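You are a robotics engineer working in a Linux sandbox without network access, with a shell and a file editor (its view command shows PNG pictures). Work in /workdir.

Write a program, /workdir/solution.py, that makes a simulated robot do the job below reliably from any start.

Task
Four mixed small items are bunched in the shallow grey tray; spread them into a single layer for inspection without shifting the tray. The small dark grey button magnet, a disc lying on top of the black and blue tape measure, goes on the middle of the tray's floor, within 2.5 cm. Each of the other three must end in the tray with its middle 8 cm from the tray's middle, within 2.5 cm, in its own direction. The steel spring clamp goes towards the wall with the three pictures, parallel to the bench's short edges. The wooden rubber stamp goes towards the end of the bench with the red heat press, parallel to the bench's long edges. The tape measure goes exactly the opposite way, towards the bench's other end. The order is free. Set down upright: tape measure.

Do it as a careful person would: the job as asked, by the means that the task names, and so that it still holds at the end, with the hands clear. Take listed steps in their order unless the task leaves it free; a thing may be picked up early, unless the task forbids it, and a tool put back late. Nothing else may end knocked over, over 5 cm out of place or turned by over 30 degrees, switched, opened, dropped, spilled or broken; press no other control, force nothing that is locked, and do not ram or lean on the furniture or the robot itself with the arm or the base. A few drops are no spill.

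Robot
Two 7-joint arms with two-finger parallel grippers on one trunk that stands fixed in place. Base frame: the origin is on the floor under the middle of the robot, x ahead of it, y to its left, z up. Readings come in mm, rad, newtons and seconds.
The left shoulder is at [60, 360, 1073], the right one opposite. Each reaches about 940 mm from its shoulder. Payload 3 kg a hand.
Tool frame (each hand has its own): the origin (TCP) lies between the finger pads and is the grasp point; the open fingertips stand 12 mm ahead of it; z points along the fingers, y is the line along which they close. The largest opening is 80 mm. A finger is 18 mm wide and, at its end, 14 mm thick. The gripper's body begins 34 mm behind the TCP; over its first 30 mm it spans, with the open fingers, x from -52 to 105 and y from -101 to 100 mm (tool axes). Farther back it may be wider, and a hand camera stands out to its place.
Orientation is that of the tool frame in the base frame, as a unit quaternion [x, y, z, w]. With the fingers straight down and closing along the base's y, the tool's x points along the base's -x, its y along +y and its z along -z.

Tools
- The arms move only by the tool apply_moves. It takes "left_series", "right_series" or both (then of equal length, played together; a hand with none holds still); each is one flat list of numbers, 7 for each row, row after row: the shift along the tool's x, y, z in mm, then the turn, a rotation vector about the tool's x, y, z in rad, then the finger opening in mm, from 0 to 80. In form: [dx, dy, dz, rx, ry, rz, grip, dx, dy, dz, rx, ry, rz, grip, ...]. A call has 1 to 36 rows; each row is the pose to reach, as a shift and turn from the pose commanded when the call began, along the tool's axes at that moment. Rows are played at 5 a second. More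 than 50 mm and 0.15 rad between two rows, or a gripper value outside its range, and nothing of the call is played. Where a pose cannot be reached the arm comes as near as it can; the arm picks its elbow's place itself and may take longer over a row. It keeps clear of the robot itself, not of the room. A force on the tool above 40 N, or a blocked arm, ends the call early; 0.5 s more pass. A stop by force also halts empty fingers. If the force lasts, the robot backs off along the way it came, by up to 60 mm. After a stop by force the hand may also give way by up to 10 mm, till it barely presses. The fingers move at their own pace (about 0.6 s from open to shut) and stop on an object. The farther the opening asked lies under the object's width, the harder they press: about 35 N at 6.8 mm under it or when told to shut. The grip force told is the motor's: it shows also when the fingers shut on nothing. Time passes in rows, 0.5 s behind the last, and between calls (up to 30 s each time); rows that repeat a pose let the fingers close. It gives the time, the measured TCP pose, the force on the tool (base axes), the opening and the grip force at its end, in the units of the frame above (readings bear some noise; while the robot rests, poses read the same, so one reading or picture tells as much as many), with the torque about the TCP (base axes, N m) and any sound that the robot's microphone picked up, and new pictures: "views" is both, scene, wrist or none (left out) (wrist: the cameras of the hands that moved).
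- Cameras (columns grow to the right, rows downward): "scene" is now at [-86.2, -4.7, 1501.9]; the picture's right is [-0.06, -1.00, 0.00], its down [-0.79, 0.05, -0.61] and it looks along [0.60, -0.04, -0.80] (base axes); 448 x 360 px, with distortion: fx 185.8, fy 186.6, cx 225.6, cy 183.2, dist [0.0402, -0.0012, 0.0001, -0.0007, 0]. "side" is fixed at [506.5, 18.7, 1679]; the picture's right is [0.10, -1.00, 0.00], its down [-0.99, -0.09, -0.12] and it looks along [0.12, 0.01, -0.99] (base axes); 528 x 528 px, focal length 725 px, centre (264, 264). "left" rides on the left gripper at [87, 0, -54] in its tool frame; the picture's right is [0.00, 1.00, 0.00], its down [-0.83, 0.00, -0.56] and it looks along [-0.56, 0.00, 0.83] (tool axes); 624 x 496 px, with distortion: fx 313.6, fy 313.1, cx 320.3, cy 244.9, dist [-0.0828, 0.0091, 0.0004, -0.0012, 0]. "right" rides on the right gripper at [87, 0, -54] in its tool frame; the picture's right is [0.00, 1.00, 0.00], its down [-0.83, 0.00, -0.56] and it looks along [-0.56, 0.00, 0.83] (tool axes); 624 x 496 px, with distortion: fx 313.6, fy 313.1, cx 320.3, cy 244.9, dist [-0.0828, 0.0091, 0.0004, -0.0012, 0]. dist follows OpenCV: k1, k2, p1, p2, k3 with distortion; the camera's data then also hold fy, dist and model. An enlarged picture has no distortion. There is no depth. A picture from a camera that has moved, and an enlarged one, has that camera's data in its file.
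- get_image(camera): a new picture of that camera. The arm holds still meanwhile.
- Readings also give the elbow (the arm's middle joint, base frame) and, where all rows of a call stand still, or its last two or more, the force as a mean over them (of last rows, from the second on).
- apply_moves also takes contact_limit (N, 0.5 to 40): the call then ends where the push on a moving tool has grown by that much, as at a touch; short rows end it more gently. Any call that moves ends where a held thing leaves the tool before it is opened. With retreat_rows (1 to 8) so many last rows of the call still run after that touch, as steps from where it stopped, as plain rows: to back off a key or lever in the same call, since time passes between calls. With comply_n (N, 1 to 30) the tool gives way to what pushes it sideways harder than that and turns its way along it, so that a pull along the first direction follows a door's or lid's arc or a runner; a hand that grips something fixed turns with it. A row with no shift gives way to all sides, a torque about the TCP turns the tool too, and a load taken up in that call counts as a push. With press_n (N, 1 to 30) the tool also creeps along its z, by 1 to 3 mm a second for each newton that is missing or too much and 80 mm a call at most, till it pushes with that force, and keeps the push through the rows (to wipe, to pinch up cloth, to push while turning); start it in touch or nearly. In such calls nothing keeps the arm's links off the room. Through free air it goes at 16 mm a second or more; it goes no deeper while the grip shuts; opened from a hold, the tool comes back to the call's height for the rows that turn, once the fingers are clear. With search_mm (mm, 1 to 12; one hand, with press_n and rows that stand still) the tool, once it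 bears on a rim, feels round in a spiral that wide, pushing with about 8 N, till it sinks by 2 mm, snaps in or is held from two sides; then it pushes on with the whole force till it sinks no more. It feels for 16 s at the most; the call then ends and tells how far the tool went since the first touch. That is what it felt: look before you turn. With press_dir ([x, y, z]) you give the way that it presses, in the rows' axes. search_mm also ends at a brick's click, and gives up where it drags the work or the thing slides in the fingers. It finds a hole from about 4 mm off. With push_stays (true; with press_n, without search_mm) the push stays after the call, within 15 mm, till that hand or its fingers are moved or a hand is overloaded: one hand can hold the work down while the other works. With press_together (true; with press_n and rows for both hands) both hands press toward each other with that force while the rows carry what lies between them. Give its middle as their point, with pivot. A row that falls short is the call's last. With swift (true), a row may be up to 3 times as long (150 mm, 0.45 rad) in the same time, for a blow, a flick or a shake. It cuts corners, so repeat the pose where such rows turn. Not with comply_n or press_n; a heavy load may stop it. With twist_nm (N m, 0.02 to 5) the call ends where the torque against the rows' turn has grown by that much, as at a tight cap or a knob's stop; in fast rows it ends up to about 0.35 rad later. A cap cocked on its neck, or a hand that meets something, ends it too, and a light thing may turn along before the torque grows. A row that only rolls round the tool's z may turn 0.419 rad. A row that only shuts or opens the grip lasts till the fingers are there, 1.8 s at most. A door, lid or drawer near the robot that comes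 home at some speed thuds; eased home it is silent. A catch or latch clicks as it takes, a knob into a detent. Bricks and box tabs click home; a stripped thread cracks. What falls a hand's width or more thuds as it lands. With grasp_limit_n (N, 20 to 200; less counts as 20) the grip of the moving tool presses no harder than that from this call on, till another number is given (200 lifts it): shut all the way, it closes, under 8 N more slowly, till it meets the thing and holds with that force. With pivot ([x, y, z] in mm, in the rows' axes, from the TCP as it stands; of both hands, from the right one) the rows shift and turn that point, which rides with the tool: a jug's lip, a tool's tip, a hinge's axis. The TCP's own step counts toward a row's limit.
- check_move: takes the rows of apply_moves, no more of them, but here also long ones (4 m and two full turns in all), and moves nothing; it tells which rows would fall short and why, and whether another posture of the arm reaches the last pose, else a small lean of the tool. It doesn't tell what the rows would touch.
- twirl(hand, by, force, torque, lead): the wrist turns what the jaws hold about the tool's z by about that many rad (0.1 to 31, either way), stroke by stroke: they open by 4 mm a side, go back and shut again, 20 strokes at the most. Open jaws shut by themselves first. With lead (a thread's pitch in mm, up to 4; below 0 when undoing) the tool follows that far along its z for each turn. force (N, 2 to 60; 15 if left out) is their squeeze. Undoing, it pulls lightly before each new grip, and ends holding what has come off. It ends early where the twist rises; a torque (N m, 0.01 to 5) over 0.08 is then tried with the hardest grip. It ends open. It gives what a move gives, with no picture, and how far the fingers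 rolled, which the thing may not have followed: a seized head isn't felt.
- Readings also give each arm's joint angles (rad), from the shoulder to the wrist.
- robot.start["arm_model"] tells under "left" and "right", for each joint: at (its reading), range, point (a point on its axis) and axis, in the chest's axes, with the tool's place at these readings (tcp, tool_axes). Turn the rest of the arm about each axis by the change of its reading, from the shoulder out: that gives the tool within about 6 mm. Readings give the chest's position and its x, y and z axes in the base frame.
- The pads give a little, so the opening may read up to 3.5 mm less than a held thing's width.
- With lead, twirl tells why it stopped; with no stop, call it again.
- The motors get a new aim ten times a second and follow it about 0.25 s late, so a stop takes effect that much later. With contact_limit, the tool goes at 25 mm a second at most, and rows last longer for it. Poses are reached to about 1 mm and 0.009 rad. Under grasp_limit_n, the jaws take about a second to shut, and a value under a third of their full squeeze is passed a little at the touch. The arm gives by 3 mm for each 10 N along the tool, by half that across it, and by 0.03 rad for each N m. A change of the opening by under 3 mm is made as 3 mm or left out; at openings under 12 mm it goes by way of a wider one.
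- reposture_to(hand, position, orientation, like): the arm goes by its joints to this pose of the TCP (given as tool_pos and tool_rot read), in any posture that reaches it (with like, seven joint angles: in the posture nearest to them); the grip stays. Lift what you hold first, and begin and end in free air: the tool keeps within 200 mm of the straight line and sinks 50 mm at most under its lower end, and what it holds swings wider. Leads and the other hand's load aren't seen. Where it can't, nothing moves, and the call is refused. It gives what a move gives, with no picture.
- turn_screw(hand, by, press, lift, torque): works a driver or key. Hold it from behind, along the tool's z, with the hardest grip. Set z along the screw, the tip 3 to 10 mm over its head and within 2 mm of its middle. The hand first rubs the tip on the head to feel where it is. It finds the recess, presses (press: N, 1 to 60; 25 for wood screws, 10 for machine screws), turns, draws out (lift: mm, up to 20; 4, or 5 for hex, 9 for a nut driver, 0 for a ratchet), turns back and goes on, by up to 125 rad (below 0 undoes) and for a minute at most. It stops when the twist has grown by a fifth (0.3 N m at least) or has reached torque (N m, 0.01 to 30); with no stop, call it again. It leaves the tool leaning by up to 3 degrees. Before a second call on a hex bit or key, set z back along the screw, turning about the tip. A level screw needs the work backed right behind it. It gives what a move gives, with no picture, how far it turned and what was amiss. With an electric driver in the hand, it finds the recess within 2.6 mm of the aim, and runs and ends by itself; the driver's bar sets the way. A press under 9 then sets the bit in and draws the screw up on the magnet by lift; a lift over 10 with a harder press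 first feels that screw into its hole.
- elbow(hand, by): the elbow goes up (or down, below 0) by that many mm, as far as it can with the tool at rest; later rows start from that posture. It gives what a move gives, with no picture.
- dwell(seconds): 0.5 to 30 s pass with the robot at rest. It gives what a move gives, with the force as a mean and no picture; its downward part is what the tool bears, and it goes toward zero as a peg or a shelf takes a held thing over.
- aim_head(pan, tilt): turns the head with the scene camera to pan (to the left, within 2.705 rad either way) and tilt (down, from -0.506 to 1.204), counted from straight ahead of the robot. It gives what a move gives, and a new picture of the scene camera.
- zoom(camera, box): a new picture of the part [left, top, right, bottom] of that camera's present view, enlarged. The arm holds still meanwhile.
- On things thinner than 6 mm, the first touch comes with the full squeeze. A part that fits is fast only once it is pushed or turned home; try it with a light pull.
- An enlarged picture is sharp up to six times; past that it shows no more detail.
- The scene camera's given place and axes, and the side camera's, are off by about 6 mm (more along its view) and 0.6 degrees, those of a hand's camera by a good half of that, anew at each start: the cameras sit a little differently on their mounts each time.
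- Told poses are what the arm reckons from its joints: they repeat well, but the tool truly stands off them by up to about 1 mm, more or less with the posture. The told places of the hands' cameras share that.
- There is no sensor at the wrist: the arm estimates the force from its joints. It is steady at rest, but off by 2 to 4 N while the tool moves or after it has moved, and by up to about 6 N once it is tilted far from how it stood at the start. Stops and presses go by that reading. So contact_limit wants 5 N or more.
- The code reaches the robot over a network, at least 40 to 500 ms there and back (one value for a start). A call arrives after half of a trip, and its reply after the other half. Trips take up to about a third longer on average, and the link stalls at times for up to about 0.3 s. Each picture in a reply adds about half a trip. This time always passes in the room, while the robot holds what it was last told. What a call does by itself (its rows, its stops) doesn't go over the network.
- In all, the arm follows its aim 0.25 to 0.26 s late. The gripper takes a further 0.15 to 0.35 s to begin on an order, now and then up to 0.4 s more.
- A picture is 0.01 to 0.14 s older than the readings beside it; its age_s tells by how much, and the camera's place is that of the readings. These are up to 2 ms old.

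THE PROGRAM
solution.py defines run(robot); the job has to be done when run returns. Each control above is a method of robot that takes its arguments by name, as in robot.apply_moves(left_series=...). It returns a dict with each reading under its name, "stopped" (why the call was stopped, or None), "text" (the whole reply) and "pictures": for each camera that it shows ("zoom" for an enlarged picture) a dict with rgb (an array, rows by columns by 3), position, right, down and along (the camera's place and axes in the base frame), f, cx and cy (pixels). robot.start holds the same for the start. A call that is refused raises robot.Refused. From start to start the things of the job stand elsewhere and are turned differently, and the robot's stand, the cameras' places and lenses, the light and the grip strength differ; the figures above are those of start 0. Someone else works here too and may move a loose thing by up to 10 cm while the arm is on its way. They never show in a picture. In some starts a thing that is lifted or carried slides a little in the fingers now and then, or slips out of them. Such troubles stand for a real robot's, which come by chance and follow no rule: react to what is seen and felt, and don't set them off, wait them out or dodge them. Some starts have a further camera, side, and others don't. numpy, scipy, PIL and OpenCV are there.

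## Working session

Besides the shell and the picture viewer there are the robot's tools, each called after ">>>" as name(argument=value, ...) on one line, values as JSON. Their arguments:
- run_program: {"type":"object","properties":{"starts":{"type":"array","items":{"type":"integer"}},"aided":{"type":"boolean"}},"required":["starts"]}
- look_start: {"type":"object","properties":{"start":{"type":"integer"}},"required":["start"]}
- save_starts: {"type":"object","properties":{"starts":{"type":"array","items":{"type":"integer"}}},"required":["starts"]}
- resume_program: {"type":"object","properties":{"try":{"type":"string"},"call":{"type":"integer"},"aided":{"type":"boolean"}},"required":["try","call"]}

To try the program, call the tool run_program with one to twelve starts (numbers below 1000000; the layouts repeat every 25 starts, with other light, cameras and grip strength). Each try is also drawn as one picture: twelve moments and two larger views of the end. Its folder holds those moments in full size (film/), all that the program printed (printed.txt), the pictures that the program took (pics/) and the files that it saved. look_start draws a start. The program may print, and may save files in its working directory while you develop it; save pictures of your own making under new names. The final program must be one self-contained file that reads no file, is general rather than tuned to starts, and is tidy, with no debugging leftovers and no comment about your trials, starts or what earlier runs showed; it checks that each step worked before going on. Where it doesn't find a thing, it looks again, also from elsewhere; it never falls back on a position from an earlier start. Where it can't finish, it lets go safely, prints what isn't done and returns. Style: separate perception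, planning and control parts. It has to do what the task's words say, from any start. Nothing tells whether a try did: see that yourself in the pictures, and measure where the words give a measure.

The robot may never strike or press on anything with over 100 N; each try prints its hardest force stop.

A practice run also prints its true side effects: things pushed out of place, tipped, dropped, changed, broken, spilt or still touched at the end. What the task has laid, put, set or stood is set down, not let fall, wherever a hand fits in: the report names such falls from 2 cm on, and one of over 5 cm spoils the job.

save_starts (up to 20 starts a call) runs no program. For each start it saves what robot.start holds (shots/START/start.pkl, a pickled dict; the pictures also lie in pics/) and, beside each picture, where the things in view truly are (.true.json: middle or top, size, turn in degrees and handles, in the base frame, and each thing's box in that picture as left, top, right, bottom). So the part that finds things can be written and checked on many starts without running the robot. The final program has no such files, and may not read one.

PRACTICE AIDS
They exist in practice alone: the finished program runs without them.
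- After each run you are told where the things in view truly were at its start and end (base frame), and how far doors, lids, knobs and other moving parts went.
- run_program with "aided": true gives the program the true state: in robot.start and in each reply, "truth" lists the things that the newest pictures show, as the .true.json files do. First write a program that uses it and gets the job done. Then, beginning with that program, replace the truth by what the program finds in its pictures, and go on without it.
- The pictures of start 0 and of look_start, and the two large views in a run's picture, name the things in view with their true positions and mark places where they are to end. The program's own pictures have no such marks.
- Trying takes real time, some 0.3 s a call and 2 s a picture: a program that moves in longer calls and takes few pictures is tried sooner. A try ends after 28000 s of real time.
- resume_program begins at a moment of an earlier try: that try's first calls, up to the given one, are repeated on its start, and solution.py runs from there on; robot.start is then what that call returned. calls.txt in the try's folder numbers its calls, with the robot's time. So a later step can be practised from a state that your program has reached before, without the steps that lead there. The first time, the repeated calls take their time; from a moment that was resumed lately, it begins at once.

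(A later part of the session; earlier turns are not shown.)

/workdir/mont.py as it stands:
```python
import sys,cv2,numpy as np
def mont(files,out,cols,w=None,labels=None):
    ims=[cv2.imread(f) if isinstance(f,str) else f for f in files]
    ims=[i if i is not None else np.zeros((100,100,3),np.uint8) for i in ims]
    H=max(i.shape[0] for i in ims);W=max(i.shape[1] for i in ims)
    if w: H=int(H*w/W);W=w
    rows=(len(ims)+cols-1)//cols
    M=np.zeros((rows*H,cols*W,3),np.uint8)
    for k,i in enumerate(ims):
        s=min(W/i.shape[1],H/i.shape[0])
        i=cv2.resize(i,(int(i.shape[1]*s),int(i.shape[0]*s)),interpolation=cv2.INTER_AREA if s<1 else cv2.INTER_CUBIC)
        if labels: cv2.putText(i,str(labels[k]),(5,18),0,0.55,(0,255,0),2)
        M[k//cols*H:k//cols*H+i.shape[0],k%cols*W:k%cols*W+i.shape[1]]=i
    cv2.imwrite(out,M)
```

```bash
cd /workdir && cat src/b2.py src/c_planning.py
```

```text
# ----------------------------------------------------------------------------- the items

LEAST_QUALITY = {STAMP: 0.5, TAPE: 0.3, CLAMP: 0.5, MAGNET: 0.6}     # in the order of the search


@dataclass
class Sighting:
    item: Item
    on_edges: float     # share of its visible outline that lies on edges
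    visible: float      # share of its outline that nothing hides
    colour: float       # how well its colours match, up to 1

    @property
    def quality(self):
        return self.on_edges * min(self.colour, 1.0) * min(self.visible + 0.3, 1.0)


def solids(items):
    return [to_world(item.pose, vertices) for item in items for _, vertices in item.shape.parts]


class TrayView:
    """Finds items in one view of the tray."""

    def __init__(self, view, tray):
        self.view, self.tray = view, tray
        floor = view.project(to_world(tray, lattice(np.arange(-120, 121, 8), np.arange(-88, 89, 8), (0,))))
        floor = floor[view.shows(floor)]
        if len(floor):
            view.balance([np.median(sample(view.rgb[..., band], floor)) for band in range(3)])

    def probes(self, name, support, covered):
        """Where an item shows which colours."""
        view = self.view
        free = np.float32(1 - (view.hidden | covered))
        wood, blue = ramp(view.warmth, 0.25, 0.45) * free, ramp(view.warmth, -0.08, -0.3) * free
        dark, bright = ramp(view.brightness, -0.3, -0.6) * free, ramp(view.brightness, -0.4, -0.15) * free
        if name == STAMP:
            base = lattice(np.linspace(-28, 28, 7), (-12.5, 12.5), (5, 17))
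            beside = np.vstack([lattice((-28, -20, 20, 28), (-21, 21), (10,)), lattice((-36, 36), (-9, 9), (10,))])
            return [(wood, base, 0.7), (wood, ring(13, 60, 12), 0.5), (wood, beside, -0.4)]
        if name == TAPE:
            top = np.vstack([lattice((x,), (-11, 0, 11), (z,)) for x, z in ((-30, 46), (-20, 58), (0, 64), (31, 40))])
            plates = np.vstack([lattice((-x, x), (-17.5, 17.5), (z,)) for x, z in ((6, 55), (16, 50), (22, 42))])
            return [(blue, lattice((17, 22, 26), (-5, 0, 5), (60,)), 0.5), (blue, plates, 0.3),
                    (dark * (1 - blue), top, 0.35), (blue, top, -0.3)]
        if name == CLAMP:
            metal = np.maximum(ramp(view.warmth, 0.04, 0.1), ramp(view.brightness, 0.05, 0.2)) * bright * (1 - wood)
            body = np.vstack([lattice((-2, 4, 10), (-7, 0, 7), (17,)), lattice((-45, -40), (-2, 2), (17,)),
                              lattice((-28, -20, -12), (-9, 9), (17,))])
            return [(dark, lattice((29, 35, 41, 47), (-16, 16), (17,)), 0.5), (metal, body, 0.45),
                    (dark, lattice((-28, -22, -16), (0,), (17,)), 0.25),
                    (dark, lattice((32, 40, 48), (0,), (17,)), -0.1), (dark, lattice((58,), (-16, 16), (17,)), -0.1)]
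        face = np.vstack([ring(3, 5, 4), ring(7, 5, 10)])
        if support:
            lighter = ramp(view.brightness, -0.75, -0.35) * free * (1 - blue)
            return [(lighter, face, 2.5), (lighter, ring(11, 5, 14), -2.5)]
        darker = ramp(view.brightness, 0.0, -0.5)
        return [(darker * free, face, 1.5), (darker * free, ring(13, 3, 14), -1.5),
                (ramp(view.warmth, 0.0, 0.08) * free * (1 - wood), face, 0.3)]

    def fit(self, item, others):
        """The item with its pose refined against the edges nearby."""
        view, pose = self.view, item.pose
        covered = view.silhouette(solids(other for other in others if other.name != item.support
                                         and other.support != item.name), 1)
        parts = [("light", ring(9, 5))] if item.support else item.shape.parts
        scale = view.scale(pose[:3])
        on_edges = 0.0
        for reaches in ((6 * scale, 5 * scale), (4 * scale, 3 * scale), (2.5, 2.5)):
            outline = outline_of(view, parts, pose, covered)
            if len(outline.points) < 8:
                return Sighting(item, 0.0, 0.0, 0.0)
            pose, on_edges = fit_edges([outline], outline_at, pose, (6, 6, 1e-3, 0.2), reaches)
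        colour = sum(weight * sample(evidence, view.project(to_world(pose, points))).mean()
                     for evidence, points, weight in self.probes(item.name, item.support, covered))
        return Sighting(replace(item, pose=pose), on_edges, outline.visible, colour)

    def search(self, name, others, support=None):
        """The best sighting of an item anywhere on the tray's floor, or on top of another item."""
        covered = self.view.silhouette(solids(other for other in others if other is not support), 2)
        probes = self.probes(name, support, covered)
        yaws = {MAGNET: [0.0], STAMP: np.arange(0, 180, 10) * DEG}.get(name, np.arange(0, 360, 8) * DEG)
        if support:
            poses, scores = sweep(self.view, raised(support.pose, support.shape.height), (16, 12), 1.0, yaws, probes)
        else:
            poses, scores = sweep(self.view, self.tray, TRAY_FLOOR - 8, 2.0, yaws, probes)
        sightings = [self.fit(Item(name, SHAPES[name], pose, support and support.name), others)
                     for pose, _ in best_of(poses, scores, 4)]
        return max(sightings, key=lambda sighting: sighting.quality)

    def find_missing(self, items):
        """Adds the items that this view shows to those that are known."""
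        for name in (name for name in LEAST_QUALITY if name not in items):
            supports = [None, items[TAPE]] if name == MAGNET and TAPE in items else [None]
            best = max((self.search(name, list(items.values()), support) for support in supports),
                       key=lambda sighting: sighting.quality)
            if best.quality >= LEAST_QUALITY[name]:
                items[name] = best.item

    def refit(self, name, items):
        """A sighting of an item about where it was."""
        return self.fit(items[name], [other for other in items.values() if other.name != name])

# =============================================================================
# Planning
# =============================================================================

ORDER = (CLAMP, MAGNET, TAPE, STAMP)    # low things first: tall ones stand in the hand's way
TRAVEL_HEIGHT = 125.0                   # of the TCP above the tray's floor
PROBING_OPENING = 16.0
RELEASE_GAP = 8.0                       # added to a held width to let go
ITEM_ROOM, WALL_ROOM = 4.0, 2.0         # least clearances
LIFTS = (12.0, 26.0, 42.0, 60.0, 90.0)
UPRIGHT_VIEW = 25 * DEG                 # the pitch at which the camera's free view is straight down
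EXTRA_MOVE = 1.6                        # cost of one more pick-and-place


class Reach:
    """What one arm reaches, from the robot's model of it."""

    def __init__(self, start, hand):
        model = start["arm_model"][hand]
        chest, axes = np.array(start["chest position"]), np.array(start["chest axes"])
        shoulder, _, _, elbow, wrist, _, flange = chest + np.array(model["point"]) @ axes
        tcp = chest + np.array(model["tcp"]) @ axes
        self.shoulder = shoulder
        self.length = np.linalg.norm(elbow - shoulder) + np.linalg.norm(wrist - elbow)
        tool_z = (tcp - flange) / np.linalg.norm(tcp - flange)
        self.setback = (tcp - wrist) @ tool_z
        self.offset = np.linalg.norm(np.cross(tcp - wrist, tool_z))
        ends = np.array(model["range"][6]) * np.sign(np.array(model["axis"][6]) @ axes @ -tool_z)
        self.mid_turn, self.half_turn = np.pi + ends.mean(), abs(ends[1] - ends[0]) / 2

    def bearing(self, position):
        return np.arctan2(position[..., 1] - self.shoulder[1], position[..., 0] - self.shoulder[0])

    def unwound(self, pose):
        """The pose with its heading counted within the wrist's range of turn."""
        middle = self.bearing(pose) + self.mid_turn
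        pose = pose.copy()
        pose[..., 3] = middle + wrap(pose[..., 3] - middle)
        return pose

    def margins(self, pose):
        """Stretch left in the arm and turn left in the wrist."""
        axes = tool_axes(pose)
        back = self.shoulder - pose[..., :3] + self.setback * axes[..., 2]
        x, y, z = np.moveaxis(np.einsum("...i,...ij->...j", back, axes), -1, 0)
        stretch = self.length - np.hypot(np.hypot(x, y) - self.offset, z)
        return stretch, self.half_turn - np.abs(wrap(np.arctan2(y, x) + np.pi - self.mid_turn))

    def cost(self, pose):
        stretch, turn = self.margins(pose)
        cost = shortfall(stretch, 30) + shortfall(turn, 20 * DEG)
        return np.where((stretch > 6) & (turn > 3 * DEG), cost, np.inf)


def shortfall(value, wanted):
    """0 where a margin is as wide as wanted, 1 where it is gone."""
    return np.clip(1 - value / wanted, 0, None) ** 2


def hand_cloud(poses, opening):
    return hand_points(opening) @ np.swapaxes(tool_axes(poses), -1, -2) + poses[..., None, :3]


def carried(hand_poses, item_pose, new_item_poses):
    """Where hands that hold an item go when it goes to new poses."""
    turn = new_item_poses[..., 3] - item_pose[3]
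    position = new_item_poses[..., :3] + turned(hand_poses[..., :3] - item_pose[:3], turn)
    return np.concatenate([position, np.stack(np.broadcast_arrays(
        hand_poses[..., 3] + turn, hand_poses[..., 4]), -1)], -1)


@dataclass
class Move:
    """One pick-and-place."""
    item: Item
    hand: str
    pick: np.ndarray
    place: np.ndarray
    cost: float
    blockers: tuple         # items that have to leave first
    parks: bool
    lift: float = 0.0       # of the carry, above the higher of pick and place

    def swept(self, lift):
        """Points that the hand and the item pass on the way across."""
        path = np.linspace(self.pick, self.place, 3 + int(np.abs(self.place - self.pick)[:4] @ [.1, .1, 0, 9]))
        path[:, 2] = max(self.pick[2], self.place[2]) + lift
        return self.cloud(path, self.item.shape.grip.width)

    def cloud(self, poses, opening):
        """Points of the hand and of the item that it holds, at these hand poses."""
        sole = to_local(self.pick[:4], to_world(self.item.pose, self.item.shape.sole))
        return np.concatenate([hand_cloud(poses, opening), to_world(poses[:, :4], sole)], 1).reshape(-1, 3)

    def needs(self):
        """Points that other items must keep clear of for this move."""
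        return np.vstack([self.cloud(np.array([self.pick, self.place]), self.item.shape.grip.opening),
                          self.swept(LIFTS[1])[::3]])


def viewing_pose(reach, target, heading, height):
    """A hand pose near this heading whose camera shows the target just ahead of the fingers."""
    turns, pitches = np.meshgrid(np.arange(-180, 180, 10) * DEG, np.arange(-10, 31, 4) * DEG)
    poses = np.zeros((turns.size, 5))
    poses[:, 3], poses[:, 4] = heading + turns.ravel(), pitches.ravel()
    slant = UPRIGHT_VIEW - poses[:, 4]
    camera = target + height * (np.cos(slant)[:, None] * UP + np.sin(slant)[:, None] * direction(poses[:, 3]))
    poses[:, :3] = camera - tool_axes(poses) @ CAMERA_MOUNT
    stretch, turn = reach.margins(poses)
    cost = np.abs(turns.ravel()) + 3 * np.abs(slant) + 9 * (shortfall(stretch, 40) + shortfall(turn, 20 * DEG))
    return reach.unwound(poses[np.argmin(cost)])


class Planner:
    """Chooses the next pick-and-place."""

    def __init__(self, reaches):
        self.reaches = reaches

    def probing_pose(self, scene, hand, heading):
        """Where the nearly shut fingers have the most room to touch the tray's floor."""
        reach = self.reaches[hand]
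        spots = to_world(scene.tray, lattice(np.arange(-105, 106, 15), np.arange(-75, 76, 15), (FINGERTIP,)))
        turns = np.arange(-180, 180, 20) * DEG
        poses = np.array([(*spot, heading + turn, 0.0) for spot in spots for turn in turns])
        clouds = hand_cloud(poses, PROBING_OPENING)
        gap = np.min([scene.wall_clearance(clouds) + 5] + [item.clearance(clouds) for item in scene.items.values()], 0)
        cost = (9 * shortfall(gap, 18) + reach.cost(poses) + 0.2 * np.abs(poses[:, 3] - heading)
                + np.linalg.norm(poses[:, :2] - scene.tray[:2], axis=1) / 300)
        return reach.unwound(poses[np.argmin(cost)])

    def next_move(self, scene, waiting, hand_in_use):
        """A move that can be made now and helps one of the waiting items to its goal, or None."""
        for name in (name for name in ORDER if name in waiting and name in scene.items):
            move = self.best_move(scene, name, False, (), hand_in_use)
            wanted = []
            while move and move.blockers and len(wanted) < len(scene.items):
                wanted.append(move)
                move = self.clearing_move(scene, move.blockers[0], wanted, hand_in_use)
            if move and not move.blockers:
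                return move
        return None

    def clearing_move(self, scene, name, wanted, hand_in_use):
        """Takes an item out of the way of the wanted moves: to its goal if it can, else aside."""
        moves = [self.best_move(scene, name, parks, wanted, hand_in_use) for parks in (False, True)]
        return min(filter(None, moves), key=lambda move: move.cost, default=None)

    def best_move(self, scene, name, parks, wanted, hand_in_use):
        item = scene.items[name]
        grip = item.shape.grip
        others = [other for other in scene.items.values() if other is not item]
        stays = np.array([any(other.name == move.item.name for move in wanted) for other in others])

        picks = self.grasps(scene, item)
        obstacles = [None if other.name == item.support else other for other in others]
        pick_cost, pick_blocked = self.room(scene, obstacles, hand_cloud(picks, grip.opening))
        pick_blocked |= [other.support == name for other in others]
        pick_cost += (picks[:, 4] / max(grip.pitches)) ** 2 * 0.5

        spots, spot_cost = self.parking_spots(scene, item) if parks else self.goal_spots(scene, item)
        room_cost, spot_blocked = self.room(scene, others, to_world(spots, item.shape.sole))
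        spot_cost += room_cost + np.linalg.norm(spots[:, :2] - item.pose[:2], axis=1) / 400
        for move in wanted:
            gap = item.shape.distance(to_local(spots, move.needs())).min(-1)
            spot_cost += np.where(gap > ITEM_ROOM + (4 if parks else 1), shortfall(gap, 16), np.inf)

        def blocking_cost(blocked):
            return np.where((blocked & stays).any(-1), np.inf, EXTRA_MOVE * blocked.sum(-1))

        usable = np.isfinite(pick_cost + blocking_cost(pick_blocked))
        free = np.isfinite(spot_cost + blocking_cost(spot_blocked))
        p, s = (index.ravel() for index in np.meshgrid(np.flatnonzero(usable), np.flatnonzero(free)))
        places = carried(picks[p], item.pose, spots[s])
        blocked = pick_blocked[p] | spot_blocked[s]

        moves = []
        for hand, reach in self.reaches.items():
            starts, ends = reach.unwound(picks), reach.unwound(places)
            cost = ((pick_cost + reach.cost(picks))[p] + spot_cost[s] + reach.cost(places)
                    + 0.3 * np.abs(ends[:, 3] - starts[p, 3]) + 0.6 * (hand_in_use not in (None, hand)))
            bound = cost + blocking_cost(blocked)
            order = np.argsort(bound)[:np.isfinite(bound).sum()]
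            for first in range(0, min(len(order), 12000), 400):
                batch = order[first:first + 400]
                if len(moves) >= 12 and bound[batch[0]] > moves[11].cost:
                    break
                extra, in_way = self.room(scene, others, hand_cloud(ends[batch], grip.width + RELEASE_GAP))
                in_way |= blocked[batch]
                total = cost[batch] + extra + blocking_cost(in_way) + EXTRA_MOVE * parks
                moves += [Move(item, hand, starts[p[batch[k]]], ends[batch[k]], total[k],
                               tuple(other.name for other, b in zip(others, in_way[k]) if b), parks)
                          for k in np.argsort(total)[:12] if np.isfinite(total[k])]
                moves.sort(key=lambda move: move.cost)
        moves = [self.with_lift(scene, move, others) for move in moves[:24]]
        return min(filter(None, moves), key=lambda move: move.cost, default=None)

    def with_lift(self, scene, move, others):
        """The move with the least lift that clears everything on the way."""
        path = np.linspace(move.pick, move.place, 8)
        if not np.isfinite(self.reaches[move.hand].cost(path)).all():
            return None
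        obstacles = [other for other in others if other.name not in move.blockers]
        for lift in LIFTS:
            points = move.swept(lift)
            if (scene.wall_clearance(points) > WALL_ROOM
                    and all(other.clearance(points) > ITEM_ROOM + 1 for other in obstacles)):
                return replace(move, lift=lift, cost=move.cost + (lift - LIFTS[0]) / 50)
        return None

    @staticmethod
    def room(scene, others, clouds):
        """For each cloud of points, the cost of its narrow gaps and which items it runs into."""
        wall = scene.wall_clearance(clouds)
        gaps = np.stack([np.full(len(clouds), np.inf) if other is None else other.clearance(clouds)
                         for other in others], -1)
        blocked = gaps < ITEM_ROOM
        cost = shortfall(wall, 8) + np.where(blocked, 0, shortfall(gaps, 12)).sum(-1)
        return np.where(wall > WALL_ROOM, cost, np.inf), blocked

    @staticmethod
    def grasps(scene, item):
        """Hand poses that hold the item."""
        grip = item.shape.grip
        headings = item.pose[3] + np.array(grip.headings)
        if item.support == TAPE:    # the tape's top is level only across its width
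            headings = scene.items[TAPE].pose[3] + np.array(LENGTHWISE)
        poses = np.array([(*point, heading, pitch) for point in to_world(item.pose, np.array(grip.points))
                          for heading in headings for pitch in grip.pitches])
        poses[:, :3] -= grip.setback * tool_axes(poses)[:, :, 2]
        tips = FINGERTIP * np.cos(poses[:, 4]) + 8 * np.abs(np.sin(poses[:, 4]))
        poses[:, 2] = np.maximum(poses[:, 2], item.pose[2] + tips + grip.tip_gap)
        return poses

    @staticmethod
    def spots(scene, item, positions, step):
        """Item poses on the tray's floor: these positions with all turns."""
        yaws = item.pose[3] + np.arange(-np.pi, np.pi - 1e-6, step)
        return np.array([(x, y, scene.tray[2], yaw) for x, y, _ in positions for yaw in yaws])

    def goal_spots(self, scene, item):
        offsets = np.vstack([np.zeros((1, 3))] + [ring(r, 0, 12) for r in (2.5, 5, 7.5, 10, 14)])
        spots = self.spots(scene, item, scene.goal(item.name) + turned(offsets, scene.tray[3]), 15 * DEG)
        miss = scene.miss(item, spots)
        within = miss < GOAL_LIMIT - 1.5
        return spots[within], (miss[within] / 10) ** 2

    def parking_spots(self, scene, item):
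        """Spots all over the floor; those near a wall or a goal that is filled sooner cost more."""
        grid = lattice(np.arange(-105, 106, 15), np.arange(-75, 76, 15), (0,))
        spots = self.spots(scene, item, to_world(scene.tray, grid), 30 * DEG)
        soles = to_world(spots, item.shape.sole)
        cost = shortfall(scene.wall_clearance(soles), 25) + scene.miss(item, spots) / 400
        for name in ORDER[:ORDER.index(item.name)]:
            cost += shortfall(np.linalg.norm((soles - scene.goal(name))[..., :2], axis=-1).min(-1), 60)
        return spots, cost
```

```bash
cd /workdir && cat src/d_control.py src/e_job.py
```

```text
# =============================================================================
# Control
# =============================================================================

REST_POSITION = {"left": (380.0, 400.0, 1100.0), "right": (380.0, -400.0, 1100.0)}
TOUCH, FIRM_TOUCH = 6.0, 11.0   # N


class Slip(Trouble):
    """The held item has left the fingers."""


class Arm:
    """One arm with its gripper."""

    def __init__(self, robot, hand):
        self.robot, self.hand = robot, hand
        self.reach = Reach(robot.start, hand)
        self.reading = robot.start
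        self.opening = 80.0         # as last ordered
        self.held_width = None

    @property
    def axes(self):
        return Rotation.from_quat(self.reading[self.hand + "_tool_rot"]).as_matrix()

    @property
    def pose(self):
        axes = self.axes
        heading = np.arctan2(axes[0, 1], -axes[1, 1])
        pitch = np.arctan2(axes[:, 2] @ direction(heading), -axes[2, 2])
        return self.reach.unwound(np.array([*self.reading[self.hand + "_tool_pos"], heading, pitch]))

    @property
    def gap(self):
        return self.reading[self.hand + "_opening"]

    def look(self, mount):
        """A new view of the hand's camera."""
        view = View(self.robot.get_image(camera=self.hand)["pictures"][self.hand], mount)
        view.hide_fingers(self.pose[:3], self.axes, self.gap)
        return view

    def play(self, rows, **options):
        series = {self.hand + "_series": np.ravel(rows).tolist()}
        try:
            self.reading = self.robot.apply_moves(**series, **options)
        except self.robot.Refused as refusal:
            raise Trouble(f"a move was refused: {refusal}") from refusal
        if self.held_width and self.gap < self.held_width / 2:
            raise Slip("it slipped out of the fingers")

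    def follow(self, path, **options):
        """Goes through the poses; tells whether nothing stopped it."""
        for first in range(0, len(path), 36):
            part, start = path[first:first + 36], self.axes
            shifts = (part[:, :3] - self.pose[:3]) @ start
            turns = Rotation.from_matrix(start.T @ tool_axes(part)).as_rotvec()
            self.play(np.column_stack([shifts, turns, np.full(len(part), self.opening)]), **options)
            if self.reading["stopped"]:
                return False
        return True

    def line(self, target, step, turn_step=0.12):
        start = self.pose
        change = target - start
        rows = max(np.linalg.norm(change[:3]) / step, np.linalg.norm(change[3:]) / turn_step)
        return np.linspace(start, target, int(rows) + 2)[1:]

    def is_at(self, target, within):
        error = self.pose - target
        return np.linalg.norm(error[:3]) < within and np.abs(error[3:]).max() < within * DEG

    def travel(self, target):
        """Goes through free air, drawing the arm in where the straight way is out of reach."""
        for _ in range(3):
            path = self.line(target, 30, 0.11)
            lacking = np.clip(25 - self.reach.margins(path)[0], 0, None)
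            lacking = np.minimum(lacking, 12 * np.minimum(np.arange(len(path)) + 1, np.arange(len(path))[::-1]))
            path[:, :3] -= lacking[:, None] * direction(self.reach.bearing(path))
            if not self.follow(path):
                raise Trouble("the arm was stopped on its way")
            if self.is_at(target, 2.5):
                return
        raise Trouble("the arm does not reach its aim")

    def creep(self, target, step=5.0):
        """Goes slowly among the items; tells whether it arrived without meeting anything."""
        for limit in (TOUCH + 1, FIRM_TOUCH):
            if self.follow(self.line(target, step, 0.07), contact_limit=limit):
                return self.is_at(target, 3.0)
        return False

    def touch_down(self, expected, below=6.0, early=2.0):
        """Sinks till it bears on something; tells how far above the expected pose that was."""
        target = raised(expected, -below)
        if self.follow(self.line(raised(expected, 5), 4.0), contact_limit=TOUCH):
            self.follow(self.line(target, 1.5), contact_limit=TOUCH)
        for _ in range(4):      # the force reading is noisy: an early touch has to repeat
            height = self.pose[2]
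            if height < expected[2] + early:
                break
            self.follow(self.line(target, 1.5), contact_limit=FIRM_TOUCH)
            if self.pose[2] > height - 0.8:
                break
        return self.pose[2] - expected[2]

    def rise_to(self, height, step=25.0):
        pose = self.pose
        if pose[2] < height - 1:
            self.follow(self.line(raised(pose, height - pose[2]), step))

    def set_opening(self, opening):
        self.opening, self.held_width = opening, None
        self.play([0, 0, 0, 0, 0, 0, opening])

    def grip(self, width):
        """Shuts the fingers and checks that they hold something that wide."""
        self.set_opening(0.0)
        if abs(self.gap - width) > 4.0:
            raise Trouble(f"the fingers closed to {self.gap:.0f} mm, not {width:.0f}")
        self.held_width = self.gap

    def rest(self):
        self.opening = 80.0
        self.travel(self.reach.unwound(np.array([*REST_POSITION[self.hand], np.pi, 0.0])))

    def feel_floor(self, pose, top):
        """Touches the floor lightly at a pose; tells how much higher it lies than expected."""
        self.opening = PROBING_OPENING
        self.travel(raised(pose, top - pose[2]))
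        try:
            if not self.creep(raised(pose, 20)):
                raise Trouble("the hand met something on its way to the floor")
            return self.touch_down(pose, below=15.0, early=-15.0)
        finally:
            self.withdraw(top)

    def reach_down(self, move):
        """Brings the open fingers round the item."""
        if move.item.shape.grip.tip_gap:
            arrived = self.creep(move.pick)
        else:
            arrived = self.creep(raised(move.pick, 10)) and abs(self.touch_down(move.pick)) < 4.0
        if not arrived:
            raise Trouble("the hand met something on its way down")

    def carry(self, move, place):
        """Lifts the held item, takes it across and sets it down."""
        height = max(move.pick[2], move.place[2]) + move.lift
        self.rise_to(height, 5.0)
        if not self.creep(raised(place, height - place[2])):
            raise Trouble("it met something on its way across")
        if self.touch_down(place) > 12.0:
            raise Trouble("something lies where it was to go")

    def deliver(self, move):
        """Grips the item and sets it down at its new place, or else back at its old one."""
        self.grip(move.item.shape.grip.width)
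        try:
            self.carry(move, move.place)
        except Slip:
            raise
        except Trouble:
            self.carry(move, move.pick)
            raise

    def withdraw(self, top):
        """Lets go, and rises straight up to that height."""
        if self.opening == 0:
            self.set_opening(self.gap + RELEASE_GAP)
        self.rise_to(self.pose[2] + 15, 5.0)
        self.rise_to(top)


# =============================================================================
# The job
# =============================================================================

HEAD_AIMS = ((0.0, 0.5), (0.0, 0.9), (-0.8, 0.5), (0.8, 0.5), (-1.6, 0.5), (1.6, 0.5))      # pan, tilt
VIEW_HEIGHT = 340.0
VIEWPOINTS = ((0, 0, 0), (65, 45, 0), (-65, 45, 0), (-65, -45, 0), (65, -45, 0), (0, 0, 180), (0, 0, 90))
MOST_MOVES = 30


class Job:
    def __init__(self, robot):
        self.robot = robot
        self.arms = {hand: Arm(robot, hand) for hand in HANDS}
        self.planner = Planner({hand: arm.reach for hand, arm in self.arms.items()})
        self.arm = None         # the one that is over the tray
        self.mounts = {}        # how each hand's camera sits
        self.scene = None
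        self.dropped = set()    # items that slipped, and have yet to be set down

    def run(self):
        for arm in self.arms.values():
            arm.rest()
        self.get_bearings()
        for _ in range(MOST_MOVES):
            self.survey()
            if not self.waiting():
                return
            move = self.planner.next_move(self.scene, self.waiting(), self.arm.hand)
            if move is None:
                raise Trouble("no move is left that would help")
            try:
                self.carry_out(move)
            except Trouble as trouble:
                print(f"{move.item.name}: {trouble}; looking again")
        self.survey()

    def waiting(self):
        """The items that are not known to be set down at their goals."""
        items = self.scene.items if self.scene else {}
        return [name for name in ORDER if name not in items or name in self.dropped
                or items[name].support or self.scene.miss(items[name]) > GOAL_LIMIT]

    @property
    def top(self):
        return self.scene.tray[2] + TRAVEL_HEIGHT

    def look_around(self):
        """Finds the tray roughly, and the press and the pictures, with the head's camera."""
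        tray, share, press, pictures = None, 0.5, None, None
        for pan, tilt in HEAD_AIMS:
            view = View(self.robot.aim_head(pan=pan, tilt=tilt)["pictures"]["scene"])
            ahead = np.array([*700 * direction(pan)[:2], USUAL_BENCH_HEIGHT, pan])
            found = find_tray(view, ahead, (350, 500), 6, np.arange(0, 180, 4) * DEG, np.arange(-100, 151, 50))
            if found[1] > share:
                tray, share = found
            press = find_press(view, USUAL_BENCH_HEIGHT) if press is None else press
            pictures = find_pictures(view) if pictures is None else pictures
            if share > 0.85 and press is not None and pictures is not None:
                break
        for name, found in (("tray", tray), ("heat press", press), ("pictures", pictures)):
            if found is None:
                raise Trouble(f"the {name} cannot be seen")
        return tray, press, pictures

    def get_bearings(self):
        """Measures the tray, the camera that looks at it, and the way in which each item goes."""
        tray, press, pictures = self.look_around()
        self.arm = min(self.arms.values(), key=lambda arm: np.linalg.norm(arm.reach.shoulder - tray[:3]))
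        views, tray = self.circle(tray)
        tray = self.calibrate(views, tray, 30.0)
        self.scene = Scene(tray, item_ways(rib_direction(views, tray), tray, press, pictures))
        for _ in range(3):      # the camera alone cannot tell its own height from the tray's
            self.survey()
            pose = self.planner.probing_pose(self.scene, self.arm.hand, self.arm.pose[3])
            try:
                higher = self.arm.feel_floor(pose, self.top)
            except Trouble as trouble:
                print(f"{trouble}; looking again")
                continue
            if abs(higher) < 10:
                self.scene.tray = self.calibrate(views, raised(tray, higher), 0.1)
                return
        raise Trouble("the tray's floor cannot be felt")

    def circle(self, tray):
        """Views of the tray with the hand turned three ways, and the tray as the first one shows it."""
        arm, views = self.arm, []
        side = np.sign(arm.reach.shoulder[1])
        for turn in (180, 90 * side, 0, -90 * side, 135 * side):
            view = self.view_of(tray[:3], arm.reach.bearing(tray) + turn * DEG)
            if not views:
                found, share = find_tray(view, tray, (110, 110), 3, np.arange(-10, 11, 2) * DEG, np.arange(-75, 76, 15))
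                if share < 0.8:
                    continue
                tray = found
            views.append(view)
            if len(views) == 3:
                return views, tray
        raise Trouble("the hand's camera does not find the tray")

    def calibrate(self, views, tray, height_spread):
        """Finds how the hand's camera sits; gives the tray's pose."""
        tray, mount, share = fit_tray(views, tray, (30, 30, height_spread, 0.2), np.zeros(6))
        if share < 0.8:
            raise Trouble("the views of the tray do not agree")
        self.mounts[self.arm.hand] = mount
        for view in views:
            view.mount = mount
        return tray

    def view_of(self, target, heading):
        arm = self.arm
        arm.opening = 80.0
        arm.travel(viewing_pose(arm.reach, target, heading, VIEW_HEIGHT))
        return arm.look(self.mounts.get(arm.hand, np.zeros(6)))

    def survey(self):
        """Finds the tray and all items anew, from as many viewpoints as that takes."""
        scene, heading = self.scene, self.arm.pose[3]
        scene.items = {}
        for x, y, turn in VIEWPOINTS:
            view = self.view_of(to_world(scene.tray, np.array([[x, y, 0.0]]))[0], heading + turn * DEG)
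            tray = track_tray(view, scene.tray)
            if tray is not None:
                scene.tray = tray
                TrayView(view, tray).find_missing(scene.items)
            if len(scene.items) == len(ORDER):
                return

    def carry_out(self, move):
        if move.hand != self.arm.hand:
            self.arm.rest()
            self.arm = self.arms[move.hand]
            if move.hand not in self.mounts:
                views, tray = self.circle(self.scene.tray)
                self.calibrate(views, raised(tray, self.scene.tray[2] - tray[2]), 0.3)
        arm, name = self.arm, move.item.name
        arm.opening = move.item.shape.grip.opening
        arm.travel(raised(move.pick, self.top - move.pick[2]))
        move = self.aimed(move)
        try:
            arm.reach_down(move)
            self.check_unchanged()
            arm.deliver(move)
            self.dropped.discard(name)
        except Slip:
            self.dropped.add(name)
            raise
        finally:
            arm.withdraw(self.top)

    def aimed(self, move):
        """The move, corrected by a look from just above the item."""
        view = TrayView(self.arm.look(self.mounts[move.hand]), self.scene.tray)
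        sighting = view.refit(move.item.name, self.scene.items)
        pose, old = sighting.item.pose.copy(), move.item.pose
        if move.item.shape.grip.headings == ANY_HEADING:
            pose[3] = old[3]
        if sighting.on_edges < 0.35 or np.linalg.norm(pose[:2] - old[:2]) > 6 or abs(pose[3] - old[3]) > 8 * DEG:
            raise Trouble("it is no longer where it was")
        return replace(move, item=replace(move.item, pose=pose), pick=carried(move.pick, old, pose))

    def check_unchanged(self):
        pass

    def finish(self):
        """Takes the hand clear and tells what is left undone."""
        if self.arm:
            try:
                self.arm.rest()
            except Trouble as trouble:
                print(f"The hand is not back at rest: {trouble}.")
        waiting = self.waiting()
        print("Not done: " + ", ".join(waiting) + "." if waiting else "All four items lie at their places.")


def run(robot):
    job = Job(robot)
    try:
        job.run()
    except Trouble as trouble:
        print(f"Stopping: {trouble}.")
    job.finish()
```

```bash
cd /workdir && cat src/x_spy.py ev.py dev.py
```

```text
# ---- dev only: logs truth (when aided) and pictures; the job never sees the truth
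import pickle, time, builtins
OUT=open('spy.txt','w')
def spy(*a): builtins.print(*a,file=OUT,flush=True)
def print(*a): spy('>>',*a); builtins.print(*a)
TN={'rubber stamp':STAMP,'steel spring clamp':CLAMP,'button magnet':MAGNET,'tape measure':TAPE}
class Spy:
    def __init__(s,robot): s.r=robot; s.start=robot.start; s.Refused=robot.Refused; s.n=0; s.T={}; s.note(robot.start,'start')
    def note(s,r,what):
        ch=[]
        for t in r.get('truth') or []:
            n=t['name']
            if n.startswith('tray') and 'top' in t: n='tray'; t=dict(t,centre=t['top'])
            elif n not in TN: continue
            o=s.T.get(n)
            if o and (np.abs(np.subtract(o['centre'],t['centre'])).max()>1.5 or abs(wrap((o['yaw']-t['yaw'])*DEG))>3*DEG or abs(o.get('tilt',0)-t.get('tilt',0))>2): ch.append((n,t['centre'],t['yaw'],t.get('tilt')))
            s.T[n]=t
        if ch or r.get('stopped'): spy('     #%d t=%s %s'%(s.n,r.get('time'),what),[r.get(h+'_tool_pos') for h in HANDS if h in what],[r.get(h+'_opening') for h in HANDS if h in what],(r.get('stopped') or '')[:75],ch)
        if 'sound' in r.get('text','') or 'thud' in r.get('text',''): spy('     SOUND',[l for l in r['text'].split('\n') if 'sound' in l or 'thud' in l or 'hear' in l])
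    def __getattr__(s,k):
        def f(**kw):
            r=getattr(s.r,k)(**kw); s.n+=1; s.note(r,k+' '+' '.join(a if a!='camera' else kw[a]+'cam' for a in kw))
            return r
        return f
LOG=[]; JOB=[]
def wrapm(cls,name,before=None,after=None):
    old=getattr(cls,name)
    def f(self,*a,**k):
        if before: before(self,*a)
        r=old(self,*a,**k)
        if after: after(self,r,*a)
        return r
    setattr(cls,name,f)
def note_look(arm,view,mount):
    import sys
    j=JOB[0]; fr=sys._getframe(2); tag=fr.f_code.co_name
    if tag=='view_of': tag=fr.f_back.f_code.co_name
    LOG.append(dict(tag=tag,n=j.robot.n,cam=arm.hand,pic=view.picture,mount=mount,truth=dict(j.robot.T),tool=(arm.pose,arm.axes,arm.gap),tray=j.scene and j.scene.tray.copy(),items=j.scene and {n:(i.pose,i.support,next(k for k,s in SHAPES.items() if s is i.shape)) for n,i in j.scene.items.items()}))
wrapm(Arm,'look',after=note_look)
def note_survey(j,r):
    T=j.robot.T; out=[]
    for k,n in TN.items():
        i=j.scene.items.get(n)
        if i is None: out.append(n+' MISSING')
        elif k in T:
            e=to_world(i.pose,i.shape.middles)[-1][:2]-T[k]['centre'][:2]; out.append('%s %.1f,%.1f%s'%(n[-6:],*e,' WRONG' if np.abs(e).max()>4 else ''))
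    spy('  survey #%d'%j.robot.n,out,'miss',{n[-6:]:round(float(j.scene.miss(i)),1) for n,i in j.scene.items.items()})
wrapm(Job,'survey',after=note_survey)
def note_move(j,m):
    r=j.arms[m.hand].reach
    spy('MOVE',m.item.name,m.hand,'park' if m.parks else 'goal','pick',np.round(m.pick[:3]),'place',np.round(m.place[:3]),'head %.0f>%.0f pitch %.0f lift %.0f cost %.2f'%(m.pick[3]/DEG,m.place[3]/DEG,m.pick[4]/DEG,m.lift,m.cost),'stretch',np.round([r.margins(p)[0] for p in (m.pick,m.place)]))
wrapm(Job,'carry_out',before=note_move)
wrapm(Job,'aimed',after=lambda j,r,m: spy('  aimed',np.round((r.pick-m.pick)[:4]/[1,1,1,DEG],1)))
wrapm(Job,'calibrate',after=lambda j,r,*a: spy('  calibrated',np.round(r,2),np.round(j.mounts[j.arm.hand]/[1,1,1,DEG,DEG,DEG],2),j.robot.T.get('tray',{}).get('top')))
wrapm(TrayView,'refit',after=lambda j,r,*a: spy('  refit %s edges %.2f visible %.2f colour %.2f'%(r.item.name,r.on_edges,r.visible,r.colour)))
def extra(j,*a):
    j.arm.look(j.mounts[j.arm.hand]); LOG[-1]['tag']='down'
if Job.check_unchanged.__code__.co_code==(lambda s:None).__code__.co_code: wrapm(Job,'check_unchanged',before=extra)
wrapm(Job,'__init__',after=lambda j,r,*a: JOB.append(j))
_run=run
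def run(robot):
    R=Spy(robot)
    try: _run(R)
    finally:
        if 'tray' in R.T:
            c=np.array(R.T['tray']['top'][:2]); G={'rubber stamp':45,'tape measure':-135,'steel spring clamp':-45}
            spy('FINAL',{k[-6:]:(round(float(np.linalg.norm(R.T[k]['centre'][:2]-c-(80*direction(G[k]*DEG)[:2] if k in G else 0))),1),R.T[k]['tilt']) for k in TN})
        for e in LOG: e['pic']=dict(e['pic'],rgb=cv2.imencode('.webp',e['pic']['rgb'],[cv2.IMWRITE_WEBP_QUALITY,101])[1])
        pickle.dump(LOG,open('log.pkl','wb'))
import sys,re,glob
# troubles, and changes of things other than the one being handled
for f in sorted(sum((glob.glob(f'runs/{a}*/spy.txt') for a in sys.argv[1:]),[])):
    cur=None; L=open(f).read().split('\n'); print('==',f,'moves',sum(l.startswith('MOVE') for l in L),[l for l in L if l.startswith('FINAL')])
    for l in L:
        m=re.match(r'MOVE (\w+ \w+) ',l)
        if m: cur=m.group(1); continue
        other=[n for n in re.findall(r"\('([a-z ]+)', \[",l) if cur is None or cur not in n or 'cam' in l.split('[')[0] or 'get_image' in l]
        if other or (l.startswith('>>') and 'All four' not in l) or 'WRONG' in l or 'MISSING' in l or 'SOUND' in l or 'left the tool' in l: print('   ',cur,'|',re.sub(r'stopped in row|apply_moves|_series|the force on the tool changed by as much as w?','',l.strip())[:250])
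import pickle,glob,time,os,sys
from mont import mont
for part in ('a_common','b1','b2','b3','c_planning'):
    if os.path.exists(f'src/{part}.py'): exec(compile(open(f'src/{part}.py').read(),f'src/{part}.py','exec'))
np.set_printoptions(precision=2,suppress=True,linewidth=170)
TN={'rubber stamp':STAMP,'steel spring clamp':CLAMP,'button magnet':MAGNET,'tape measure':TAPE}
def true_tray(T): t=T['tray']; return np.array([*t['centre'],t['yaw']*DEG])
def true_items(T):
    tray=true_tray(T); out={}
    for k,n in TN.items():
        t=T[k]; p=np.array([*t['centre'],t['yaw']*DEG]); sup=None
        if n==CLAMP: p[:3]+=turned(np.array([1.3,10.4,0]),p[3])
        if n==MAGNET and p[2]>800: sup=TAPE; p[2]-=2.3
        else: p[2]=tray[2]
        out[n]=Item(n,SHAPES[n],p,sup)
    return out
def hview(e,mount=np.zeros(6)):
    v=View(e['pic'],mount); pose,axes,gap=e['tool']; v.hide_fingers(pose[:3],axes,gap); return v
def logs(pat='runs/00[67]_*/log.pkl'):
    for f in sorted(glob.glob(pat)): yield f.split('/')[1], pickle.load(open(f,'rb'))
def calibrated(L):
    """mounts per hand, tray (true height)"""
    T=true_tray(L[1]['truth']); mounts={}; tray=None
    for h in HANDS:
        cal=[e for e in L if e['tag']=='calib' and e['cam']==h]
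        if cal:
            tr,m,sh=fit_tray([hview(e) for e in cal],T,[30,30,.5,.2],np.zeros(6)); mounts[h]=m
            if tray is None: tray=tr
    return tray,mounts
def overlay(v,it,fit=None,size=130,out=440):
    c=v.project(it.pose[:3]+UP*it.shape.height/2); sc=v.focal[0]/np.linalg.norm(v.camera()[0]-it.pose[:3]-UP*it.shape.height/2)
    k=out/(size*sc); M=np.array([[k,0,out/2-k*c[0]],[0,k,out/2-k*c[1]]])
    im=cv2.warpAffine(v.picture['rgb'][...,::-1].copy(),M,(out,out),flags=cv2.INTER_CUBIC)
    im=(255*(im/255.)**0.8).astype(np.uint8)
    for t,col in ((it,(0,255,0)),(fit,(0,0,255))):
        if t is None: continue
        parts=[("light", ring(9, 5))] if t.support else t.shape.parts
        o=outline_of(v,parts,t.pose)
        for p in v.project(to_world(t.pose,o.points))@M[:,:2].T+M[:,2]: cv2.circle(im,tuple(np.int32(np.rint(p))),1,col,-1)
    return im
def newlog(f):
    L=pickle.load(open(f,'rb'))
    for e in L: e['pic']['rgb']=cv2.imdecode(e['pic']['rgb'],1)
    return L
def lview(e): return hview(e,e['mount'])
def litems(e): return {n:Item(n,SHAPES[k],p,s) for n,(p,s,k) in e['items'].items()}
```

```bash
cd /workdir && ls runs | tail -20; d=$(ls -d runs/009*209*); cat $d/spy.txt | cut -c1-260
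```

```text
007_start104
007_start105
007_start106
007_start108
007_start7
008_start108
008_start120
008_start7
009_start209
009_start210
009_start211
009_start212
009_start214
009_start215
009_start216
009_start217
009_start218
009_start219
009_start221
009_start222
  calibrated [672.68   8.28 762.03   0.79] [-0.48  4.24  5.74 -0.05  0.04 -0.  ] [672.0, 7.0, 764.0]
  survey #12 [' stamp 0.6,1.1', ' clamp 1.2,0.9', 'magnet 1.0,0.7', 'easure 1.1,1.5'] miss {' stamp': 63.0, 'easure': 65.8, ' clamp': 94.3, 'magnet': 80.7}
     #16 t=32.5 apply_moves right_series contact_limit [[715.0, -12.4, 776.7]] [16.2] stopped in row 5 (right hand): the force on the tool changed by as much as  []
     #17 t=34.2 apply_moves right_series contact_limit [[714.9, -12.7, 776.7]] [16.2] stopped in row 5 (right hand): the force on the tool changed by as much as  []
  calibrated [672.45   8.2  764.69   0.79] [-0.64  4.62  3.13 -0.09  0.07  0.  ] [672.0, 7.0, 764.0]
  survey #21 [' stamp 0.4,1.4', ' clamp 1.1,0.9', 'magnet 0.8,0.9', 'easure 0.7,1.6'] miss {' stamp': 63.1, 'easure': 65.7, ' clamp': 94.3, 'magnet': 80.7}
MOVE button magnet right park pick [592.  14. 843.] place [715.  30. 777.] head 225>165 pitch 0 lift 12 cost 2.34 stretch [157.  39.]
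  refit button magnet edges 0.65 visible 1.00 colour 1.24
  aimed [-1.  -0.9 -0.   0. ]
     #26 t=56.1 apply_moves right_series contact_limit [[591.3, 13.1, 843.9]] [26.0] stopped in row 5 (right hand): the force on the tool changed by as much as  []
     #29 t=58.7 apply_moves right_series [[590.4, 12.8, 855.3]] [16.7]  [('button magnet', [590.0, 13.0, 844.0], -137.0, 7)]
     #30 t=64.7 apply_moves right_series contact_limit [[715.2, 29.3, 854.6]] [16.7]  [('button magnet', [714.0, 30.0, 844.0], 163.0, 7)]
     #31 t=69.1 apply_moves right_series contact_limit [[715.0, 29.9, 782.5]] [16.7]  [('button magnet', [714.0, 30.0, 771.0], 162.0, 7)]
     #32 t=71.2 apply_moves right_series contact_limit [[715.4, 30.5, 778.6]] [16.7] stopped in row 7 (right hand): the force on the tool changed by as much as  [('button magnet', [715.0, 31.0, 768.0], 162.0, 7)]
     #33 t=72.7 apply_moves right_series [[715.1, 30.2, 778.6]] [24.7]  [('button magnet', [714.0, 31.0, 766.0], 162.0, 0)]
  survey #37 [' stamp 0.7,0.9', ' clamp 1.2,0.9', 'magnet 0.5,0.6', 'easure 1.0,1.2'] miss {' stamp': 63.3, 'easure': 65.9, ' clamp': 94.8, 'magnet': 47.8}
MOVE tape measure right park pick [591.  12. 811.] place [546. -13. 811.] head 225>225 pitch 0 lift 12 cost 3.18 stretch [156. 208.]
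  refit tape measure edges 0.92 visible 1.00 colour 1.03
  aimed [ 0.2  0.1 -0.   0.6]
     #43 t=93.0 apply_moves right_series [[590.2, 12.6, 823.1]] [32.0]  [('tape measure', [589.0, 12.0, 809.0], -134.0, 0)]
     #44 t=95.8 apply_moves right_series contact_limit [[546.4, -13.3, 821.5]] [32.0]  [('tape measure', [545.0, -13.0, 808.0], -135.0, 0)]
     #45 t=96.8 apply_moves right_series contact_limit [[545.0, -13.4, 816.2]] [32.0]  [('tape measure', [544.0, -13.0, 803.0], -135.0, 0)]
     #46 t=98.8 apply_moves right_series contact_limit [[545.4, -13.0, 811.1]] [32.0] stopped in row 7 (right hand): the force on the tool changed by as much as  [('tape measure', [544.0, -13.0, 798.0], -135.0, 0)]
  survey #51 [' stamp -0.1,-0.2', ' clamp 0.8,0.1', 'magnet 0.3,0.5', 'easure 1.2,0.2'] miss {' stamp': 63.4, 'easure': 79.5, ' clamp': 94.8, 'magnet': 47.9}
MOVE spring clamp right goal pick [650. -29. 779.] place [719. -52. 779.] head 405>225 pitch 0 lift 12 cost 1.91 stretch [124.  74.]
  refit spring clamp edges 0.75 visible 1.00 colour 1.18
  aimed [-0.3  0.2 -0.  -0.3]
     #57 t=121.8 apply_moves right_series [[650.4, -28.1, 789.8]] [24.3]  [('steel spring clamp', [636.0, -27.0, 784.0], -135.0, 0)]
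     #58 t=129.6 apply_moves right_series contact_limit [[705.2, -47.8, 789.9]] [24.3]  [('steel spring clamp', [716.0, -40.0, 784.0], 82.0, 0)]
     #59 t=132.0 apply_moves right_series contact_limit [[718.5, -51.5, 790.9]] [24.3]  [('steel spring clamp', [732.0, -52.0, 785.0], 46.0, 0)]
     #60 t=133.0 apply_moves right_series contact_limit [[718.9, -52.4, 783.9]] [24.3]  [('steel spring clamp', [732.0, -53.0, 778.0], 46.0, 0)]
     #61 t=135.1 apply_moves right_series contact_limit [[719.4, -51.8, 779.3]] [24.3] stopped in row 7 (right hand): the force on the tool changed by as much as  [('steel spring clamp', [732.0, -52.0, 773.0], 45.0, 0)]
  survey #66 [' stamp 0.5,0.9', ' clamp 1.2,0.5', 'magnet 0.4,0.5', 'easure 1.1,0.5'] miss {' stamp': 63.2, 'easure': 79.6, ' clamp': 5.8, 'magnet': 47.9}
MOVE button magnet right goal pick [714.  32. 777.] place [673.   8. 777.] head 255>240 pitch 0 lift 12 cost 0.27 stretch [39. 86.]
  refit button magnet edges 1.00 visible 1.00 colour 1.50
  aimed [ 0.1 -1.1 -0.   0. ]
     #71 t=152.3 apply_moves right_series contact_limit [[714.8, 30.4, 776.9]] [26.2] stopped in row 6 (right hand): the force on the tool changed by as much as  []
     #74 t=154.8 apply_moves right_series [[714.5, 30.3, 788.4]] [16.7]  [('button magnet', [714.0, 31.0, 778.0], 162.0, 0)]
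     #75 t=157.3 apply_moves right_series contact_limit [[672.4, 8.0, 789.0]] [16.7]  [('button magnet', [672.0, 9.0, 778.0], 148.0, 0)]
     #76 t=158.3 apply_moves right_series contact_limit [[673.0, 8.1, 781.4]] [16.7]  [('button magnet', [672.0, 9.0, 771.0], 148.0, 0)]
     #77 t=160.4 apply_moves right_series contact_limit [[672.9, 8.8, 777.1]] [16.7] stopped in row 7 (right hand): the force on the tool changed by as much as  [('button magnet', [672.0, 10.0, 766.0], 147.0, 0)]
  survey #82 [' stamp 0.1,0.8', ' clamp 1.2,0.8', 'magnet 0.7,0.1', 'easure 1.1,0.5'] miss {' stamp': 63.7, 'easure': 79.7, ' clamp': 6.1, 'magnet': 2.2}
MOVE tape measure right goal pick [545. -12. 811.] place [616. -49. 811.] head 226>226 pitch 0 lift 12 cost 0.45 stretch [208. 167.]
  refit tape measure edges 0.92 visible 1.00 colour 1.08
  aimed [-0.1  1.  -0.   0.3]
     #88 t=176.6 apply_moves right_series [[543.8, -11.3, 822.4]] [32.0]  [('tape measure', [543.0, -11.0, 810.0], -134.0, 0)]
     #89 t=180.6 apply_moves right_series contact_limit [[616.6, -48.7, 823.2]] [32.0]  [('tape measure', [615.0, -49.0, 811.0], -135.0, 1)]
     #90 t=181.6 apply_moves right_series contact_limit [[615.7, -48.6, 815.7]] [32.0]  [('tape measure', [614.0, -49.0, 803.0], -135.0, 0)]
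     #91 t=183.8 apply_moves right_series contact_limit [[616.3, -48.6, 810.3]] [32.0] stopped in row 8 (right hand): the force on the tool changed by as much as  [('tape measure', [615.0, -49.0, 798.0], -134.0, 0)]
  survey #96 [' stamp -0.1,-0.0', ' clamp 1.1,0.2', 'magnet 0.8,-0.3', 'easure 0.5,-0.1'] miss {' stamp': 63.3, 'easure': 0.8, ' clamp': 5.7, 'magnet': 1.8}
MOVE rubber stamp right goal pick [672.  92. 826.] place [729.  64. 826.] head 363>363 pitch 8 lift 12 cost 0.18 stretch [68. 37.]
  refit rubber stamp edges 0.61 visible 1.00 colour 1.07
  aimed [ 1.1  0.8 -0.   0. ]
     #102 t=202.1 apply_moves right_series [[673.1, 92.6, 837.7]] [29.8]  [('rubber stamp', [672.0, 93.0, 815.0], -135.0, 0)]
     #103 t=205.3 apply_moves right_series contact_limit [[728.7, 64.5, 837.8]] [29.8]  [('rubber stamp', [727.0, 65.0, 815.0], -135.0, 0)]
     #104 t=206.4 apply_moves right_series contact_limit [[729.0, 64.3, 831.4]] [29.8]  [('rubber stamp', [727.0, 64.0, 808.0], -135.0, 0)]
     #105 t=208.6 apply_moves right_series contact_limit [[729.5, 64.9, 825.9]] [29.8] stopped in row 8 (right hand): the force on the tool changed by as much as  [('rubber stamp', [728.0, 65.0, 803.0], -135.0, 0)]
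     #106 t=209.8 apply_moves right_series [[729.0, 64.4, 826.1]] [37.7]  [('steel spring clamp', [727.0, -57.0, 773.0], 45.0, 0)]
  survey #110 [' stamp 0.2,1.9', ' clamp 0.7,0.8', 'magnet 0.8,0.4', 'easure 0.9,0.6'] miss {' stamp': 0.9, 'easure': 0.7, ' clamp': 8.3, 'magnet': 2.0}
>> All four items lie at their places.
FINAL {' stamp': (0.7, 0), ' clamp': (7.6, 0), 'magnet': (3.0, 0), 'easure': (1.6, 1)}
```

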